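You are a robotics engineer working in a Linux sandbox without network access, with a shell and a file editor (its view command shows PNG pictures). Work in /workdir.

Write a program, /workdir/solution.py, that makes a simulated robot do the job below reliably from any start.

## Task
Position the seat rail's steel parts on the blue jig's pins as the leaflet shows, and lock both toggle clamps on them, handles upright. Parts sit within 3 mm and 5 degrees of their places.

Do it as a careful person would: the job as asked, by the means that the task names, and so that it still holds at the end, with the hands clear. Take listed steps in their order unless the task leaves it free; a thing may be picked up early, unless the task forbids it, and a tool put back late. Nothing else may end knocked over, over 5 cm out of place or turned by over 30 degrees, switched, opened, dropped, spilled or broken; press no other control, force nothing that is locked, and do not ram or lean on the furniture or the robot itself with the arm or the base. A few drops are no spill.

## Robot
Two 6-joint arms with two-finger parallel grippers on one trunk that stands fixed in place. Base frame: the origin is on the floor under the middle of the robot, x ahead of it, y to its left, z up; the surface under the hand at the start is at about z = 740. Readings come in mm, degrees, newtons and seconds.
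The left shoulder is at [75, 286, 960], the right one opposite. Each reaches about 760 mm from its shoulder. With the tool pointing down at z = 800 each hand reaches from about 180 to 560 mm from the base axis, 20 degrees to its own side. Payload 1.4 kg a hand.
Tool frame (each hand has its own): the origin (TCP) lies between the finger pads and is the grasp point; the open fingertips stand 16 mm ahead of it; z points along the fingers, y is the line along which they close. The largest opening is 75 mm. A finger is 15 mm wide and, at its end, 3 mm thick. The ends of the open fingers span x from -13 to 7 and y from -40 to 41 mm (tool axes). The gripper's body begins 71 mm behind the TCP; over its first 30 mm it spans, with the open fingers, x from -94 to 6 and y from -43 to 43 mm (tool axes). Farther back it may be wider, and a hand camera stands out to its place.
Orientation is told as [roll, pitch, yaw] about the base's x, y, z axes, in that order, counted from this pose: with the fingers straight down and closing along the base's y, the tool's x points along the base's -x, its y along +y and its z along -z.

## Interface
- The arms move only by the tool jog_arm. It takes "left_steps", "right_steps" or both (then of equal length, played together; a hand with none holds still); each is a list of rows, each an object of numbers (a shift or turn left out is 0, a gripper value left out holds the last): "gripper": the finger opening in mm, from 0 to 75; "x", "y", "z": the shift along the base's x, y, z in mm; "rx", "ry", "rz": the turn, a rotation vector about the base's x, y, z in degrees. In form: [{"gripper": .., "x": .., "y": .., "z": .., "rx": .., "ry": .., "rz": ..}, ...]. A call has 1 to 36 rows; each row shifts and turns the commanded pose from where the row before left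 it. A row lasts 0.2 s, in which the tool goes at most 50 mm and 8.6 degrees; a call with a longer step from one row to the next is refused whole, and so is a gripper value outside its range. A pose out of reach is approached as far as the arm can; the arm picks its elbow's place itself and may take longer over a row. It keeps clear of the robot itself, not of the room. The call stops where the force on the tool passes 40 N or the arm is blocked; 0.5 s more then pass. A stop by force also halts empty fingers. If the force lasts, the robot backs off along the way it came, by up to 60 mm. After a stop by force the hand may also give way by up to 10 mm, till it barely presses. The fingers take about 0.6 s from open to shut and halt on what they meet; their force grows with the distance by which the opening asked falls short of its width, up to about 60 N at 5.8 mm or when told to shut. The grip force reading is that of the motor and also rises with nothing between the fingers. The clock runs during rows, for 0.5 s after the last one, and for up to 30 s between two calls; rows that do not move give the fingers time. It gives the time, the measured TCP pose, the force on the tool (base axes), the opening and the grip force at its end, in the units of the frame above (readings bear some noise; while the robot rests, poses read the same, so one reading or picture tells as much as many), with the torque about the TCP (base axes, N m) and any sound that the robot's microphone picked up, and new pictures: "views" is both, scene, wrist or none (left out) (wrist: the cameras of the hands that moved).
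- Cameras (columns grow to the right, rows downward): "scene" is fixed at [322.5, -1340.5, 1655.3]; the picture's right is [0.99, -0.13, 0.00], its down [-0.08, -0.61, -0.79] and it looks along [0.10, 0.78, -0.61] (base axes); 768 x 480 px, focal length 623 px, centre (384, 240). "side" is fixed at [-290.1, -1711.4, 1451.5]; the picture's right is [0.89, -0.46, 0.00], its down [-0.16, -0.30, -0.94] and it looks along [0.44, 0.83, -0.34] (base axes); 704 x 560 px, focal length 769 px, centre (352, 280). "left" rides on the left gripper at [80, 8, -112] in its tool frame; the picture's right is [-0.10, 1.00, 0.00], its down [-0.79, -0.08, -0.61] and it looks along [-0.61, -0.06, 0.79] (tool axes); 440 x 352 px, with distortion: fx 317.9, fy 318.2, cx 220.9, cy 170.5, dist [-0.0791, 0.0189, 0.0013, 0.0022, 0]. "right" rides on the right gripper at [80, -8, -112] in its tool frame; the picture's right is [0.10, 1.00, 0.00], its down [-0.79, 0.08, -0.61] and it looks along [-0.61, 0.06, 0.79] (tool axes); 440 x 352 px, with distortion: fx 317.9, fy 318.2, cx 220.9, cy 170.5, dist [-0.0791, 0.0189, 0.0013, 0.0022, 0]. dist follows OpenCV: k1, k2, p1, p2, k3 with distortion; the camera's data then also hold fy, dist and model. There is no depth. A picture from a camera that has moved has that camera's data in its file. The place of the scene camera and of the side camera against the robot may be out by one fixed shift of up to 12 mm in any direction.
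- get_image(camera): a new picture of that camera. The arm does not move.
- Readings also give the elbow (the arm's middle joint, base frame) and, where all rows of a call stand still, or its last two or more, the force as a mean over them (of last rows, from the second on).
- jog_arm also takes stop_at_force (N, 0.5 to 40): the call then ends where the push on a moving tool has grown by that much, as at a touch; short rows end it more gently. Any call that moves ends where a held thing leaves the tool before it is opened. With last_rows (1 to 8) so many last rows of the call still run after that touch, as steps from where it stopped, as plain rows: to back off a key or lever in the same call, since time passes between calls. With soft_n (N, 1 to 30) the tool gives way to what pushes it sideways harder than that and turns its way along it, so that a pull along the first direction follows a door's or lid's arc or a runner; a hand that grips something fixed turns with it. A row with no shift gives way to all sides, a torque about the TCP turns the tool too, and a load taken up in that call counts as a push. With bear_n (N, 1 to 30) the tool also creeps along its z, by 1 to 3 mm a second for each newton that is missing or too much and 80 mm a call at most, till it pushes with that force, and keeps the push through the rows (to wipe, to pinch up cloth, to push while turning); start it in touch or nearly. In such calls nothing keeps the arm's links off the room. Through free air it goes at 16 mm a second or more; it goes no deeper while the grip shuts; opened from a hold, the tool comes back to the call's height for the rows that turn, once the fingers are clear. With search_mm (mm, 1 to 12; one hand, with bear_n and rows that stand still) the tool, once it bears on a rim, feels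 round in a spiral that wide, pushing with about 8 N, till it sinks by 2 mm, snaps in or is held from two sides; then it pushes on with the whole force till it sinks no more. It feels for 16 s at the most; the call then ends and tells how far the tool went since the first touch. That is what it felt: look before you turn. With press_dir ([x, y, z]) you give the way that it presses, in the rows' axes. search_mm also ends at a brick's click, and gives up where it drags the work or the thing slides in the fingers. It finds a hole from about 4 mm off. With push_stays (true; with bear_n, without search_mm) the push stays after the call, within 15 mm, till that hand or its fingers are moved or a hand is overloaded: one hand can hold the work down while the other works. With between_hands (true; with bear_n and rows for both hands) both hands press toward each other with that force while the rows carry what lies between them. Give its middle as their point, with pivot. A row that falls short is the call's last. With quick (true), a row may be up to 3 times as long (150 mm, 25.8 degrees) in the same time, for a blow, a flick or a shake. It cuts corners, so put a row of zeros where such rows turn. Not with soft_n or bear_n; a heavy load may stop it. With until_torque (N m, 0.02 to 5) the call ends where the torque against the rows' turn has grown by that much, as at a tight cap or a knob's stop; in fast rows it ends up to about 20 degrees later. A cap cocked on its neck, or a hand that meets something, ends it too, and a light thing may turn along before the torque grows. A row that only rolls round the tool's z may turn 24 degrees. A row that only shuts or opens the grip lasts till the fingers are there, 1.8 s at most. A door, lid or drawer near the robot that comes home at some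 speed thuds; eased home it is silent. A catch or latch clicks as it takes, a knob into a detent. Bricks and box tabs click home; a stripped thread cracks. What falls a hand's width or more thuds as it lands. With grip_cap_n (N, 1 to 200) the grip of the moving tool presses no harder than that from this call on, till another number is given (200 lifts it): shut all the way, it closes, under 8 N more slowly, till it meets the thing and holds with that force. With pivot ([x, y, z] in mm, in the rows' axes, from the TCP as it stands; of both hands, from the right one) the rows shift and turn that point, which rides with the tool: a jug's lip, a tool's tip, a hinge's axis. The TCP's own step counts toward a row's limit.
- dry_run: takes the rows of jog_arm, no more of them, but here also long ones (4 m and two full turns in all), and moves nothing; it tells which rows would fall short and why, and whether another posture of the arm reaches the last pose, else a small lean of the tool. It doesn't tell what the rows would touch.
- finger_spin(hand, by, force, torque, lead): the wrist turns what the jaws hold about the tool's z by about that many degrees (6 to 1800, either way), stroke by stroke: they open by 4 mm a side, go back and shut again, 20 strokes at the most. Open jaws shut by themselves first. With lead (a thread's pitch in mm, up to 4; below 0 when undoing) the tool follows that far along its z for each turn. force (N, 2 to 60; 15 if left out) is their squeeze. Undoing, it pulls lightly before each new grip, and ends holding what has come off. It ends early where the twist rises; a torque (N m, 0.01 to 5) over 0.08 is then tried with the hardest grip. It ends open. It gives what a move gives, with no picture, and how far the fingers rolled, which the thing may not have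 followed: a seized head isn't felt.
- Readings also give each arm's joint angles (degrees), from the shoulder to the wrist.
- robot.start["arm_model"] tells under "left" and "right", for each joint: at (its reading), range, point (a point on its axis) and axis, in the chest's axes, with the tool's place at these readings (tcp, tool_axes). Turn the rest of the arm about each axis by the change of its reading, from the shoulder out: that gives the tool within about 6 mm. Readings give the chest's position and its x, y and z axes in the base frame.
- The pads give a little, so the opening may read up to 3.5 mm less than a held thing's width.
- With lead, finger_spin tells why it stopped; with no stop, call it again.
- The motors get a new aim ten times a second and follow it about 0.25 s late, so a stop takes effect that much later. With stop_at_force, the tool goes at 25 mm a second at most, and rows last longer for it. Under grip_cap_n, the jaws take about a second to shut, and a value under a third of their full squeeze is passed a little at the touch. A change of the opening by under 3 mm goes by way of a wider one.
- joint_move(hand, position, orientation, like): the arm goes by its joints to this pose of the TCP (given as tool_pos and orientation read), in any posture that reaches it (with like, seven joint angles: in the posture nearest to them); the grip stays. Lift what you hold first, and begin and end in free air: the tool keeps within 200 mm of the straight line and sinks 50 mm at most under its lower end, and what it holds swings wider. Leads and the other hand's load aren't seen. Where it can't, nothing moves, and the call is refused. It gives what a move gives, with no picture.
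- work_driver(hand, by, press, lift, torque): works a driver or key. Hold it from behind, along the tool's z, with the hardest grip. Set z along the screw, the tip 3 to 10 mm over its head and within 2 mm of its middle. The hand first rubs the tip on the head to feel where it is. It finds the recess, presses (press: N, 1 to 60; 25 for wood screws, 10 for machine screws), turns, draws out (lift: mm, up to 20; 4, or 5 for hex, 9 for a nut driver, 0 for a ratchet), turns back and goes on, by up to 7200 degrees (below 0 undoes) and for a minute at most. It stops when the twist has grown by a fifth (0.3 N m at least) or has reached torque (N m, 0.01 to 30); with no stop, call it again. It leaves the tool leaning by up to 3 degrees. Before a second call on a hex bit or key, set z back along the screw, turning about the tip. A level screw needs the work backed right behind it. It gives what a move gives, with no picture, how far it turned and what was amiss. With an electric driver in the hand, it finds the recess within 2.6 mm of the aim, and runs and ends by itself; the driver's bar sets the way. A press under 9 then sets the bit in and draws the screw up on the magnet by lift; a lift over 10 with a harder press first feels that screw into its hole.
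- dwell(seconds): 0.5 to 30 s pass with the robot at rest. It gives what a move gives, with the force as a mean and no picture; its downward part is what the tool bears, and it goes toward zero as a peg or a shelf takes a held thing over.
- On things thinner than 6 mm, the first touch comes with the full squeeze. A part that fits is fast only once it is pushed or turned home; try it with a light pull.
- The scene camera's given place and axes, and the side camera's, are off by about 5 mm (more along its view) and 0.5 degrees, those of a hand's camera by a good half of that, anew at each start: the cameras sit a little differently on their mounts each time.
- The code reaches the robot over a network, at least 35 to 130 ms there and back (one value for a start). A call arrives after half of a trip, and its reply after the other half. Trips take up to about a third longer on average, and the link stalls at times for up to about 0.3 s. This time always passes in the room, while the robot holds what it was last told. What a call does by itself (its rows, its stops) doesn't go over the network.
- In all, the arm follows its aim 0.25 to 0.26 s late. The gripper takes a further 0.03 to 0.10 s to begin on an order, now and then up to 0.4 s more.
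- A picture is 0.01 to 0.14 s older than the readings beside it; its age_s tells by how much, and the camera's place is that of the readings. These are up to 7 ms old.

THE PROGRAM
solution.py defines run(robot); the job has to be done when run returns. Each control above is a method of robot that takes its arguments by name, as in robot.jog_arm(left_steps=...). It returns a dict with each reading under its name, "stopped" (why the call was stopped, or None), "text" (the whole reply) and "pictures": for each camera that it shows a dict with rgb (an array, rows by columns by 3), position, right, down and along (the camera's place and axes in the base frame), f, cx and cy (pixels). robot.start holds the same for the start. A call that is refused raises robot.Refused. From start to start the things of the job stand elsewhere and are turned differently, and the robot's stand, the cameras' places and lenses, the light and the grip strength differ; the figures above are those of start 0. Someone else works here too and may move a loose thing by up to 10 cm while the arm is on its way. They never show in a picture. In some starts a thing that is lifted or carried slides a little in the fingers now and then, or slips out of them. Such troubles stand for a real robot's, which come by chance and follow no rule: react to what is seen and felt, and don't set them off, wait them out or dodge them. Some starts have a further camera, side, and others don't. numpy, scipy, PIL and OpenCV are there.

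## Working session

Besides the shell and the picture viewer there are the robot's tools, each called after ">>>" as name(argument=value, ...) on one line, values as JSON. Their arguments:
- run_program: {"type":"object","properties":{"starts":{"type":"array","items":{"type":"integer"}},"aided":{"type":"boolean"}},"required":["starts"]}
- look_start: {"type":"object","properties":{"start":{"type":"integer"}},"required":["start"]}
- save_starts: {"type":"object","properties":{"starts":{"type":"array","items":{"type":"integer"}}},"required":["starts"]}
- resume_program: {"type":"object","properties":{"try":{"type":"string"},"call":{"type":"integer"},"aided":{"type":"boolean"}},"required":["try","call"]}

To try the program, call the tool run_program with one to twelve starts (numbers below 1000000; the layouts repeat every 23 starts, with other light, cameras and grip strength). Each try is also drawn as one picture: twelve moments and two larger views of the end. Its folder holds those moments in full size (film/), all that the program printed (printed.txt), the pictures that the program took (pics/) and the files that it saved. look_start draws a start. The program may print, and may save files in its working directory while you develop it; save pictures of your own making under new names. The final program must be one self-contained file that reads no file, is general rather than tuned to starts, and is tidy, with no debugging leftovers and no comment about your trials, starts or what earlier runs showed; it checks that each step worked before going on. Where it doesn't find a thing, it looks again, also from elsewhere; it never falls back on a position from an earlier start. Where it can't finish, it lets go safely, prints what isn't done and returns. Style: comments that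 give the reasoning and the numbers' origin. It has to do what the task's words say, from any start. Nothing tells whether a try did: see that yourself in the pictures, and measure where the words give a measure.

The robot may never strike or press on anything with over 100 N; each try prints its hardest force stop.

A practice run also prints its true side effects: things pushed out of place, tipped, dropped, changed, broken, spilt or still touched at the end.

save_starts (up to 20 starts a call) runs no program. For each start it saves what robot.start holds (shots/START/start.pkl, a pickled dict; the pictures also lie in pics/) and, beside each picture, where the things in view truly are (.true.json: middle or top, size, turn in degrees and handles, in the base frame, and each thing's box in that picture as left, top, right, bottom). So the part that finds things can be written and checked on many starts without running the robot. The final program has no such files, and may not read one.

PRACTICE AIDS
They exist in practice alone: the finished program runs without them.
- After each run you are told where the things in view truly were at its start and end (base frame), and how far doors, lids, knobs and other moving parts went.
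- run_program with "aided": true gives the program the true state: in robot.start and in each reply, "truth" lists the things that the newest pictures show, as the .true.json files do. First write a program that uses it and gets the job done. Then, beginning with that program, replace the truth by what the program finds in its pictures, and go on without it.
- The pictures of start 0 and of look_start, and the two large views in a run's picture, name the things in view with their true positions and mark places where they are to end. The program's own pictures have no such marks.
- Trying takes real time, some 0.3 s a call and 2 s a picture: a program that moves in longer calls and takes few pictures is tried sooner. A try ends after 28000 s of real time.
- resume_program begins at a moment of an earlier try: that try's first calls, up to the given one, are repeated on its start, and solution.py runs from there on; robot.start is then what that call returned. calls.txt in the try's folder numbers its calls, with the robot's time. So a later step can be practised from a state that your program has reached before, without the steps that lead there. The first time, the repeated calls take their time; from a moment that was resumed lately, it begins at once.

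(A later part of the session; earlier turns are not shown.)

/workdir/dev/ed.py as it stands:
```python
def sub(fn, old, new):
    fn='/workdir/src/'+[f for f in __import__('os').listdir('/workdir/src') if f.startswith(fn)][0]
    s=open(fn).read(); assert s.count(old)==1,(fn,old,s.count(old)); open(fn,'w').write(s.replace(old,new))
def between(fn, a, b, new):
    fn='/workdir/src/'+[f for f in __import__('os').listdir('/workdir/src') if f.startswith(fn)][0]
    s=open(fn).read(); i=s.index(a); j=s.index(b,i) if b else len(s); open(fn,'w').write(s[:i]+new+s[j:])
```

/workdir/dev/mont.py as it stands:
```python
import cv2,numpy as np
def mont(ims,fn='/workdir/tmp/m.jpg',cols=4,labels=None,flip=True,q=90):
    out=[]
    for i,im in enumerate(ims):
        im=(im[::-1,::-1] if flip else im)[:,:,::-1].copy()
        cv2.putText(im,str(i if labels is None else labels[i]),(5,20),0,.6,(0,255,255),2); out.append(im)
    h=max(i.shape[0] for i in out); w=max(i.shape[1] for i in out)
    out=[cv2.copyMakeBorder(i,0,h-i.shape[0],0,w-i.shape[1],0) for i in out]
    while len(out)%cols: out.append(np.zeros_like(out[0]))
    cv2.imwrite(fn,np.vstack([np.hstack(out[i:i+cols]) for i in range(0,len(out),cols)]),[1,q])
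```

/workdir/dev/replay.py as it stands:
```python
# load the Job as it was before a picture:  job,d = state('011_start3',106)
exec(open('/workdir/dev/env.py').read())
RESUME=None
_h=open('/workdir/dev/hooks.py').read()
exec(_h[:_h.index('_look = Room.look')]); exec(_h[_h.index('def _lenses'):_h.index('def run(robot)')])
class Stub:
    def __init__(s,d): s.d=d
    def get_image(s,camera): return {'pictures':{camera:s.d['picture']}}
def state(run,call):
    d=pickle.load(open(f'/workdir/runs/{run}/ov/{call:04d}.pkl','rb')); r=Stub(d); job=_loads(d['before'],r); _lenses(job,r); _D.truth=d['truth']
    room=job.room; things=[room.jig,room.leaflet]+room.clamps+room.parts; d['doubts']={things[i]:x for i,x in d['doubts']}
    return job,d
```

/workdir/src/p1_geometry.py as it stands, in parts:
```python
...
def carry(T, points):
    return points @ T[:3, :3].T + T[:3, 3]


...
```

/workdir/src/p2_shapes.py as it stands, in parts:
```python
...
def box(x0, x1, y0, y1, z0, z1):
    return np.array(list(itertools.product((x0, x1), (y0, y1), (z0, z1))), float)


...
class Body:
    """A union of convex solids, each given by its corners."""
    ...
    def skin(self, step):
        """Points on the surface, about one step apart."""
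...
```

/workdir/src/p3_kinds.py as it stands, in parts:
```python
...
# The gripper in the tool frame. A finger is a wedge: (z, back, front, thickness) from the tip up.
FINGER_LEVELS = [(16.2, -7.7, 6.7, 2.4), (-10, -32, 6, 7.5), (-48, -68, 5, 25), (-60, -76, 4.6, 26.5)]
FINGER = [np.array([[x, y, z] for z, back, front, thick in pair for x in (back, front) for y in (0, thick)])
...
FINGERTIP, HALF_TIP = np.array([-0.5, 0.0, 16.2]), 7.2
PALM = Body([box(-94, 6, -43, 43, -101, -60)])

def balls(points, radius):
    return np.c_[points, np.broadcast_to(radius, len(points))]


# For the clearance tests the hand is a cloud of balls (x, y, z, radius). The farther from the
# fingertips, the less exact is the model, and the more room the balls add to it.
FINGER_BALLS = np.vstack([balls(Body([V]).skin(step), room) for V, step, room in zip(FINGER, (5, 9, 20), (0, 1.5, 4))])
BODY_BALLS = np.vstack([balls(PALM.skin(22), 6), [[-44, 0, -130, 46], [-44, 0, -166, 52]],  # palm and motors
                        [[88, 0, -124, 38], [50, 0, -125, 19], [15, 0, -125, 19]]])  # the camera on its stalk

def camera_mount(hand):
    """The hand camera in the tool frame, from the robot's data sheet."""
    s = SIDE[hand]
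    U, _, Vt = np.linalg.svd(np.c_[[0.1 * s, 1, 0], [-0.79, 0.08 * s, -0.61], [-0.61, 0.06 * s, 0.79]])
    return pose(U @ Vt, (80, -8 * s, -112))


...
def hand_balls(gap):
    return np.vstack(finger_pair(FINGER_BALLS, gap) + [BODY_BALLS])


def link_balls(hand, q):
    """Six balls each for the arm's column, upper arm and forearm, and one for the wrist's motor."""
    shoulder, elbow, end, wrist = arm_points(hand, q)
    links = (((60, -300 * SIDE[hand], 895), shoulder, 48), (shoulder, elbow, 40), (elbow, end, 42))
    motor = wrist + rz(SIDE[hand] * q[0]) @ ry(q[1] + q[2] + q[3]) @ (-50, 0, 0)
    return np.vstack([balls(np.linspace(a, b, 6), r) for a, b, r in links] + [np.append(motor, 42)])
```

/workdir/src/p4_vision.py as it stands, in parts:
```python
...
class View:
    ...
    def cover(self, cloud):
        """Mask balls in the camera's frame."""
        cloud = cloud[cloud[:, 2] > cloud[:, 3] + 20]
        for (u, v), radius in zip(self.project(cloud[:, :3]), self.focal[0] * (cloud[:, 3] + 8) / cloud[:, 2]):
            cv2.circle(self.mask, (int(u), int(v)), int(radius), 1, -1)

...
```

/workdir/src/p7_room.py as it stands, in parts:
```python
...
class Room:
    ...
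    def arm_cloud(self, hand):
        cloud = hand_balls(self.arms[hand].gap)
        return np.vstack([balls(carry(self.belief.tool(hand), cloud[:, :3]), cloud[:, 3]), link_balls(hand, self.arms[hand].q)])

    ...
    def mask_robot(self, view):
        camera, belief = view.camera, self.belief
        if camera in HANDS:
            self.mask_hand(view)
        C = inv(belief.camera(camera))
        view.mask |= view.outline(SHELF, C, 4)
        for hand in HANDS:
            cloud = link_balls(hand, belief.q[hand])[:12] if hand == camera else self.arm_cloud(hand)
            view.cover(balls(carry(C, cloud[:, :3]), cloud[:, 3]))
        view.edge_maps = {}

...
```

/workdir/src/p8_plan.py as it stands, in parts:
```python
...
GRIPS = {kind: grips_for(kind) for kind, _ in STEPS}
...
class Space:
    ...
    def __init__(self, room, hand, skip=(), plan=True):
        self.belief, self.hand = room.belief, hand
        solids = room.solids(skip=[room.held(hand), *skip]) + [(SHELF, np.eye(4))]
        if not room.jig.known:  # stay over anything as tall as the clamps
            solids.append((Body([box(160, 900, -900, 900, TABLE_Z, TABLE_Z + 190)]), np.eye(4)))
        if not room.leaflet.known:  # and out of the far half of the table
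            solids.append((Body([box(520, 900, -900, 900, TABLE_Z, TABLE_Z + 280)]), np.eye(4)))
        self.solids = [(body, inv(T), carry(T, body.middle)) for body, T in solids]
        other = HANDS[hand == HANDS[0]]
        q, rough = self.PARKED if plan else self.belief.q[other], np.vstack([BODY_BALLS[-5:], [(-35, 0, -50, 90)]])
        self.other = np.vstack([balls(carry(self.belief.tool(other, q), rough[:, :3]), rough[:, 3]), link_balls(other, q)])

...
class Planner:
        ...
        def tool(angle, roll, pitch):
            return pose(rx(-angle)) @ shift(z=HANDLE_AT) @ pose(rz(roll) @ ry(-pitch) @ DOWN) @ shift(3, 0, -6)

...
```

View /workdir/tmp/ov.png

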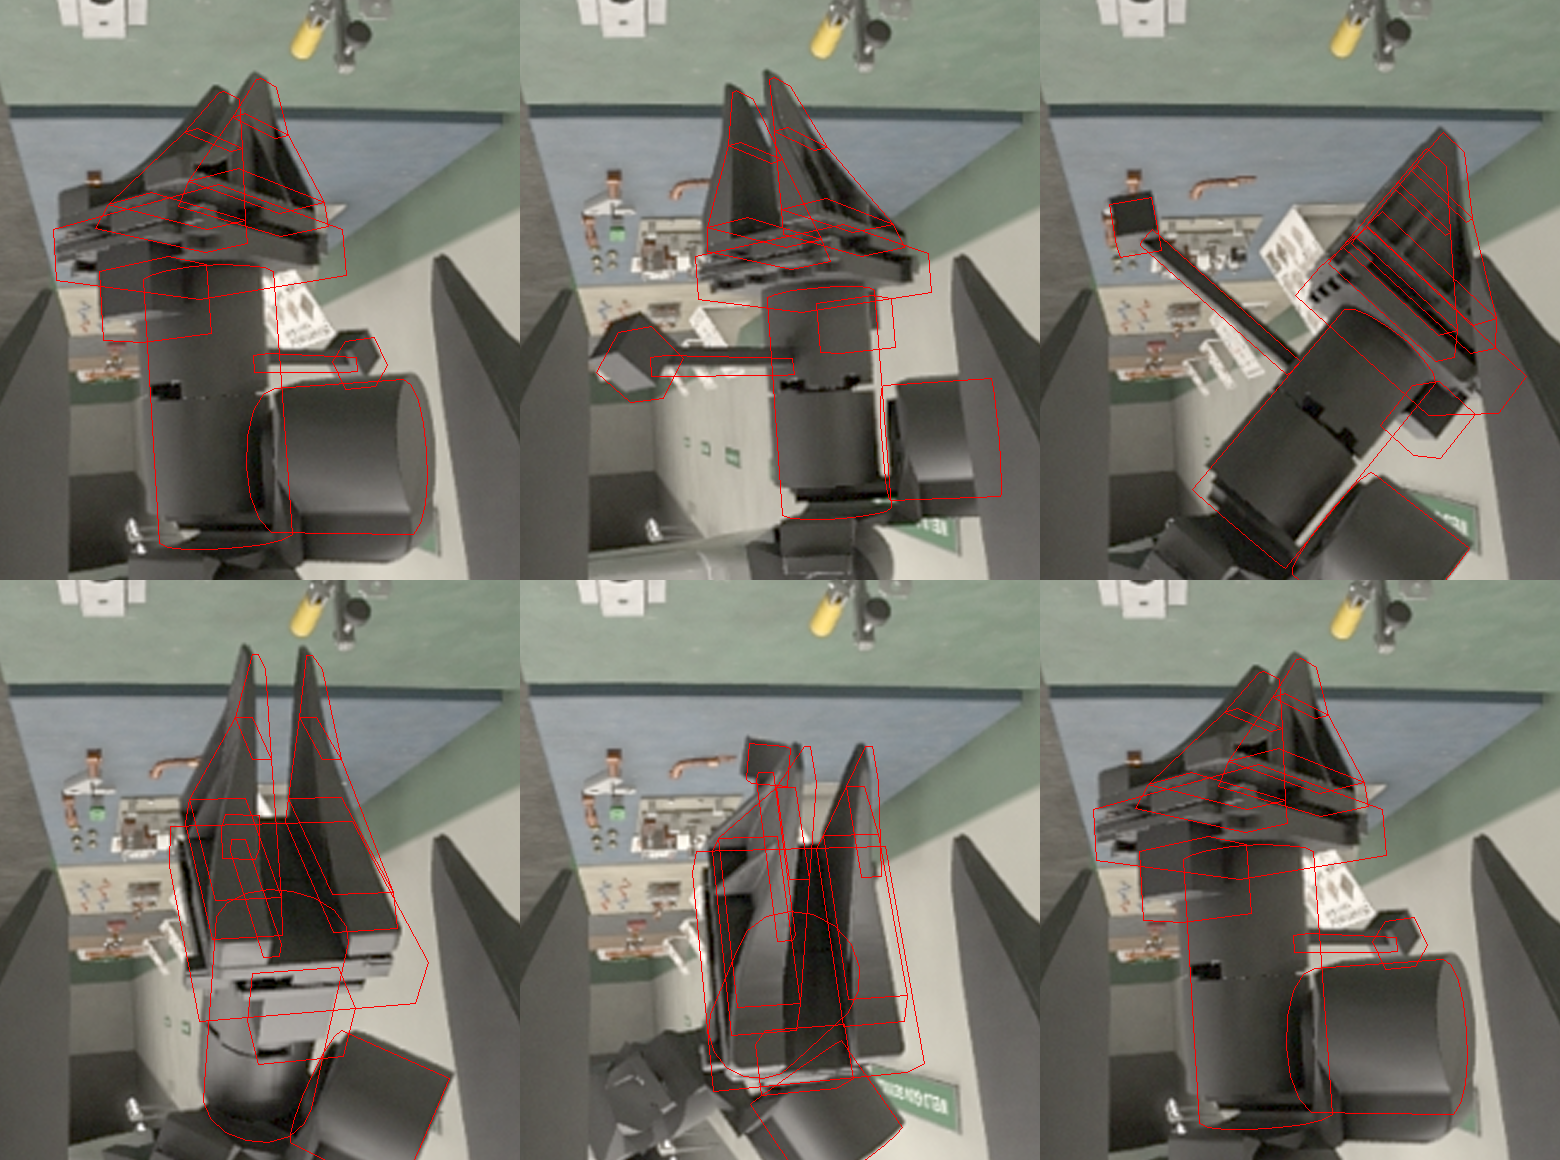

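```bash
cd /workdir; cat dev/ed.py; python3 - <<'E'
exec(open('/workdir/dev/ed.py').read())
sub('p3','(-48, -68, 5, 25), (-60, -76, 4.6, 26.5)]','(-48, -72, 5, 25), (-60, -88, 4.6, 26.5)]')
sub('p3','PALM = Body([box(-94, 6, -43, 43, -101, -60)])','PALM = Body([box(-94, 6, -43, 43, -84, -60), box(-94, -70, -18, 18, -114, -84)])')
between('p3','BODY_BALLS =','def camera_mount','''BODY_BALLS = np.vstack([balls(PALM.skin(15), 5), balls(np.linspace((-44, 0, -110), (-44, 0, -185), 4), 37),  # palm and motors
                        balls(np.linspace((0, 0, -122), (65, 0, -122), 6), 14), balls([(87, -8, -122), (87, 8, -122)], 23)])  # the camera on its stalk
ROUGH_BALLS = np.array([(-35, 0, -50, 90), (-44, 0, -160, 55), (20, 0, -122, 30), (80, 0, -122, 40)])  # a hand that is kept well away from


''')
sub('p3','@ (-50, 0, 0)\n','@ (-60, 0, 0)\n')
sub('p3','np.append(motor, 42)','np.append(motor, 45)')
sub('p8','''        q, rough = self.PARKED if plan else self.belief.q[other], np.vstack([BODY_BALLS[-5:], [(-35, 0, -50, 90)]])
        self.other = np.vstack([balls(carry(self.belief.tool(other, q), rough[:, :3]), rough[:, 3]), link_balls(other, q)])''','''        q = self.PARKED if plan else self.belief.q[other]
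        self.other = np.vstack([carry_balls(self.belief.tool(other, q), ROUGH_BALLS), link_balls(other, q)])''')
sub('p3','''# For the clearance tests''','''def carry_balls(T, cloud):
    return balls(carry(T, cloud[:, :3]), cloud[:, 3])


# For the clearance tests''')
sub('p7','''        cloud = hand_balls(self.arms[hand].gap)
        return np.vstack([balls(carry(self.belief.tool(hand), cloud[:, :3]), cloud[:, 3]), link_balls(hand, self.arms[hand].q)])''','''        return np.vstack([carry_balls(self.belief.tool(hand), hand_balls(self.arms[hand].gap)), link_balls(hand, self.arms[hand].q)])''')
sub('p7','view.cover(balls(carry(C, cloud[:, :3]), cloud[:, 3]))','view.cover(carry_balls(C, cloud))')
E
sed -n '/^FINGER_LEVELS/,/^def camera_mount/p' src/p3*; export OMP_NUM_THREADS=1; python3 -c "
exec(open('/workdir/dev/env.py').read())
print(len(FINGER_BALLS),len(BODY_BALLS),{k.name:len(g) for k,g in GRIPS.items()})"
(python3 tmp/plan.py 0 1 2 3 4 5 6 7 8 9 10 11 > tmp/o1.txt 2>&1 &  python3 tmp/plan.py 12 13 14 15 16 17 18 19 20 21 22 > tmp/o2.txt 2>&1; wait); cat tmp/o1.txt tmp/o2.txt
```

```text
def sub(fn, old, new):
    fn='/workdir/src/'+[f for f in __import__('os').listdir('/workdir/src') if f.startswith(fn)][0]
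    s=open(fn).read(); assert s.count(old)==1,(fn,old,s.count(old)); open(fn,'w').write(s.replace(old,new))
def between(fn, a, b, new):
    fn='/workdir/src/'+[f for f in __import__('os').listdir('/workdir/src') if f.startswith(fn)][0]
    s=open(fn).read(); i=s.index(a); j=s.index(b,i) if b else len(s); open(fn,'w').write(s[:i]+new+s[j:])
FINGER_LEVELS = [(16.2, -7.7, 6.7, 2.4), (-10, -32, 6, 7.5), (-48, -72, 5, 25), (-60, -88, 4.6, 26.5)]
FINGER = [np.array([[x, y, z] for z, back, front, thick in pair for x in (back, front) for y in (0, thick)])
          for pair in zip(FINGER_LEVELS, FINGER_LEVELS[1:])]
FINGERTIP, HALF_TIP = np.array([-0.5, 0.0, 16.2]), 7.2
PALM = Body([box(-94, 6, -43, 43, -84, -60), box(-94, -70, -18, 18, -114, -84)])


def balls(points, radius):
    return np.c_[points, np.broadcast_to(radius, len(points))]


def carry_balls(T, cloud):
    return balls(carry(T, cloud[:, :3]), cloud[:, 3])


# For the clearance tests the hand is a cloud of balls (x, y, z, radius). The farther from the
# fingertips, the less exact is the model, and the more room the balls add to it.
FINGER_BALLS = np.vstack([balls(Body([V]).skin(step), room) for V, step, room in zip(FINGER, (5, 9, 20), (0, 1.5, 4))])
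BODY_BALLS = np.vstack([balls(PALM.skin(15), 5), balls(np.linspace((-44, 0, -110), (-44, 0, -185), 4), 37),  # palm and motors
                        balls(np.linspace((0, 0, -122), (65, 0, -122), 6), 14), balls([(87, -8, -122), (87, 8, -122)], 23)])  # the camera on its stalk
ROUGH_BALLS = np.array([(-35, 0, -50, 90), (-44, 0, -160, 55), (20, 0, -122, 30), (80, 0, -122, 40)])  # a hand that is kept well away from


def camera_mount(hand):
210 146 {'channel': 36, 'bulkhead': 102, 'nut': 54, 'panel': 54, 'seat bracket': 84, 'belt bracket': 52}
0 31s chL10p10> chR1p-0 buR3p20 buR3p20 nuR9p10 nuR10p30 paR3p-0 seR2p30 **seat[ 549. -474.]** beR8p-0> beR2p10 R R
1 35s chR1p-0 buR3p20 buL11p-20> buR3p20 nuR9p10 nuR9p10 paR3p-0 seR3p30 seL9p10> seR1p20 beR6p-10w R R
2 23s chR1p-0 buR5p10 buR11p-10> buR3p20 nuR9p10 nuR11p10 paR3p-0 seR5p-10w seR6p46s beR2p-0 R R
3 24s chR1p-0 buR3p20 buR3p20 nuR9p10 nuR20p-0> nuR9p10 paR3p-0 seR3p46 seL6p46 beR5p-10w R R
4 42s chL11p-0> chR4p-10 buR3p20 buL10p-0> buR3p20 nuR9p10 nuR12p10 paR3p-0 seR2p10 seL15p40w> seR1p-0 beR2p10 R R
5 35s chL1p-0 buL3p20 buL10p-0> buL3p20 nuR20p-0> nuL9p10 nuR21p-20> nuL9p10 **pane[ 291. -204.]** seL1p10 seR3p40 beL5p-0w L L
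6 22s chR11p10> chR1p-0 buR3p20 buR10p-0> buR3p20 nuR10p30 nuL20p-0> nuR10p30 paR4p-0 seR3p30 seL3p40 **belt[ 561. -461.]** R R
7 36s chR4p10 buR3p20 buL10p-0> buR3p20 nuR21p-10> nuR9p10 nuR24p46> nuR9p10 paR3p-0 seR1p10 seR3p40 beR2p10 R R
8 35s chL3p10 buL3p20 **bulk[604. -92.]** nuL9p10 nuL21p-10> nuL10p30 paR13p-0> paL4p10 seR1p20 seL8p10> seL1p10 beR6p30s L R
9 36s chR1p-0 buR3p20 buR3p20 nuR13p30 **nut[546.  53.]** paR3p-0 seR2p30 seL9p20> seR2p20 beR9p-0> beR2p-0 R R
10 42s chR3p10 buR3p20 buR7p-0 nuR21p-30> nuR9p10 nuR22p-30> nuR9p10 paR3p-0 seR2p-10 seL10p40> seR1p10 beR2p-0 R R
11 32s chR2p-0 buR3p20 buR4p40 nuR9p10 **nut[570.  47.]** paR3p-0 seR2p30 seL9p10> seR1p20 beR2p10 R R
12 44s chL9p-0> chR2p-0 buL4p30 buL12p40> buR3p20 nuR9p10 nuL20p-0> nuR10p30 paR4p-0 seL2p30 seR12p-30> seR1p10 **belt[ 640. -368.]** L R
13 30s chR3p10 buR3p20 buR8p20s nuR20p-0> nuR9p10 **nut[ 525. -384.]** paR3p-0 seR2p20 seL8p-0> seR1p10 beR5p-0 R R
14 31s chR1p-0 buR4p30 buR5p-0 nuR10p10 nuR21p-30> nuR9p10 paR3p-0 seR2p20 seL14p30w> seR1p10 beR6p-10w R R
15 41s chR1p-0 buR3p20 buL10p20> buR3p20 nuR20p-10> nuR9p10 nuR22p46> nuR9p10 paR3p-0 seR3p40 seL3p46 beR2p10 R R
16 23s **chan[375. 223.]** buR3p20 buR4p10 nuR10p30 nuL21p20> nuR10p30 paR4p-0 seR3p46 **seat[733. 117.]** beR2p20 L R
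17 35s chR14p20> chR1p-0 buR3p20 buL3p30 nuR9p10 nuR10p30 paR3p-0 seR1p10 seL8p10> seR1p10 beL8p10> beR2p10 R R
18 41s chR2p-0 buR3p20 buL12p40> buR3p20 nuR11p30 nuL20p-0> nuR9p10 paR4p-0 seR7p46s seL10p40> seR1p10 beR2p20 L R
19 44s chR4p10 buL3p30 buR10p-10> buR3p20 nuR10p10 nuR10p30 paR3p-0 seR8p40s seL8p-0> seR1p10 beR2p10 R R
20 21s **chan[264. 256.]** buR4p40 buR5p40 **nut[ 607. -242.]** **nut[347.  51.]** **pane[ 745. -328.]** seL12p-10> seL2p-20 **seat[ 792. -204.]** beR4p40 R R
21 35s **chan[364. 253.]** buR3p20 buR4p10 nuL20p10> nuR9p10 nuR22p30> nuR10p30 paR4p10 seR1p10 seR2p20 beR12p-10w L R
22 31s chL28p40> chL3p10 buL6p30 **bulk[190. -25.]** nuR20p-10> nuR9p10 **nut[179. 205.]** paR12p-0> paR3p-0 seR1p10 seL2p20 beL2p10 R R
```

```bash
cd /workdir; export OMP_NUM_THREADS=1; python3 tmp/why.py 5,291,-204 16,375,223 21,364,253 20,264,256 22,190,-25 22,179,205 0,549,-474 6,561,-461 8,604,-92 9,546,53 12,640,-368 13,525,-384
```

```text
5 panel 35 ['rp10 table5', 'rp-0 table5', 'rp10 table5', 'rp10 table5', 'rp-0 table5', 'rp-0 table4'] spots 54
16 channel 22 ['lp-0 table9', 'lp10 table9', 'lp-10 table9', 'lp-0 table9', 'lp10 table9', 'lp10 table9'] spots 375
21 channel 37 ['lp-10 table9', 'lp-10 table9', 'lp-0 table9', 'lp-0 table9', 'lp-10 table9', 'lp-0 table9'] spots 600
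20 channel 4 ['lp-0 table9', 'lp-10 table9', 'lp-10 table9', 'lp-10 shelf2', 'lp-0 shelf-1', 'lp10 shelf-1'] spots 522
22 bulkhead 0 ['rp-30 shelf-16', 'rp-30 shelf-18', 'rp-30 shelf-20', 'lp-20 shelf-22', 'lp-20 shelf-23', 'lp-20 shelf-25'] spots 600
22 nut 0 ['lp-30 shelf-8', 'lp-30 shelf-9', 'lp-20 shelf-13', 'lp-20 shelf-13', 'lp-20 shelf-15', 'lp-10 shelf-23'] spots 600
0 seat bracket 0 ['rp46s clamp-6', 'rp40s clamp-7', 'rp30s clamp-7', 'rp30 clamp-7', 'rp46w clamp-8', 'rp40w clamp-8'] spots 600
6 belt bracket 1 ['rp46 clamp1', 'rp40s clamp1', 'rp30 clamp1', 'rp40 clamp-0', 'rp30s clamp-0', 'rp20s clamp-1'] spots 600
8 bulkhead 0 ['rp40s jig-7', 'rp30 jig-9', 'rp40s jig-10', 'rp30 foot-10', 'rp46s clamp-10', 'rp40s clamp-11'] spots 600
9 nut 0 ['lp20 clamp-2', 'lp20 clamp-6', 'rp40 jig-6', 'rp30 clamp-7', 'lp30 clamp-7', 'lp30 clamp-7'] spots 600
12 belt bracket 0 ['rp46w clamp-10', 'rp40w clamp-10', 'rp30w clamp-14', 'rp46s lw-13', 'rp46s lw-13', 'rp46 lw-13'] spots 600
13 nut 0 ['rp-0 jig-1', 'rp10 clamp-3', 'rp20 clamp-8', 'rp-30 clamp-8', 'rp-20 clamp-9', 'rp-0 clamp-9'] spots 600
```

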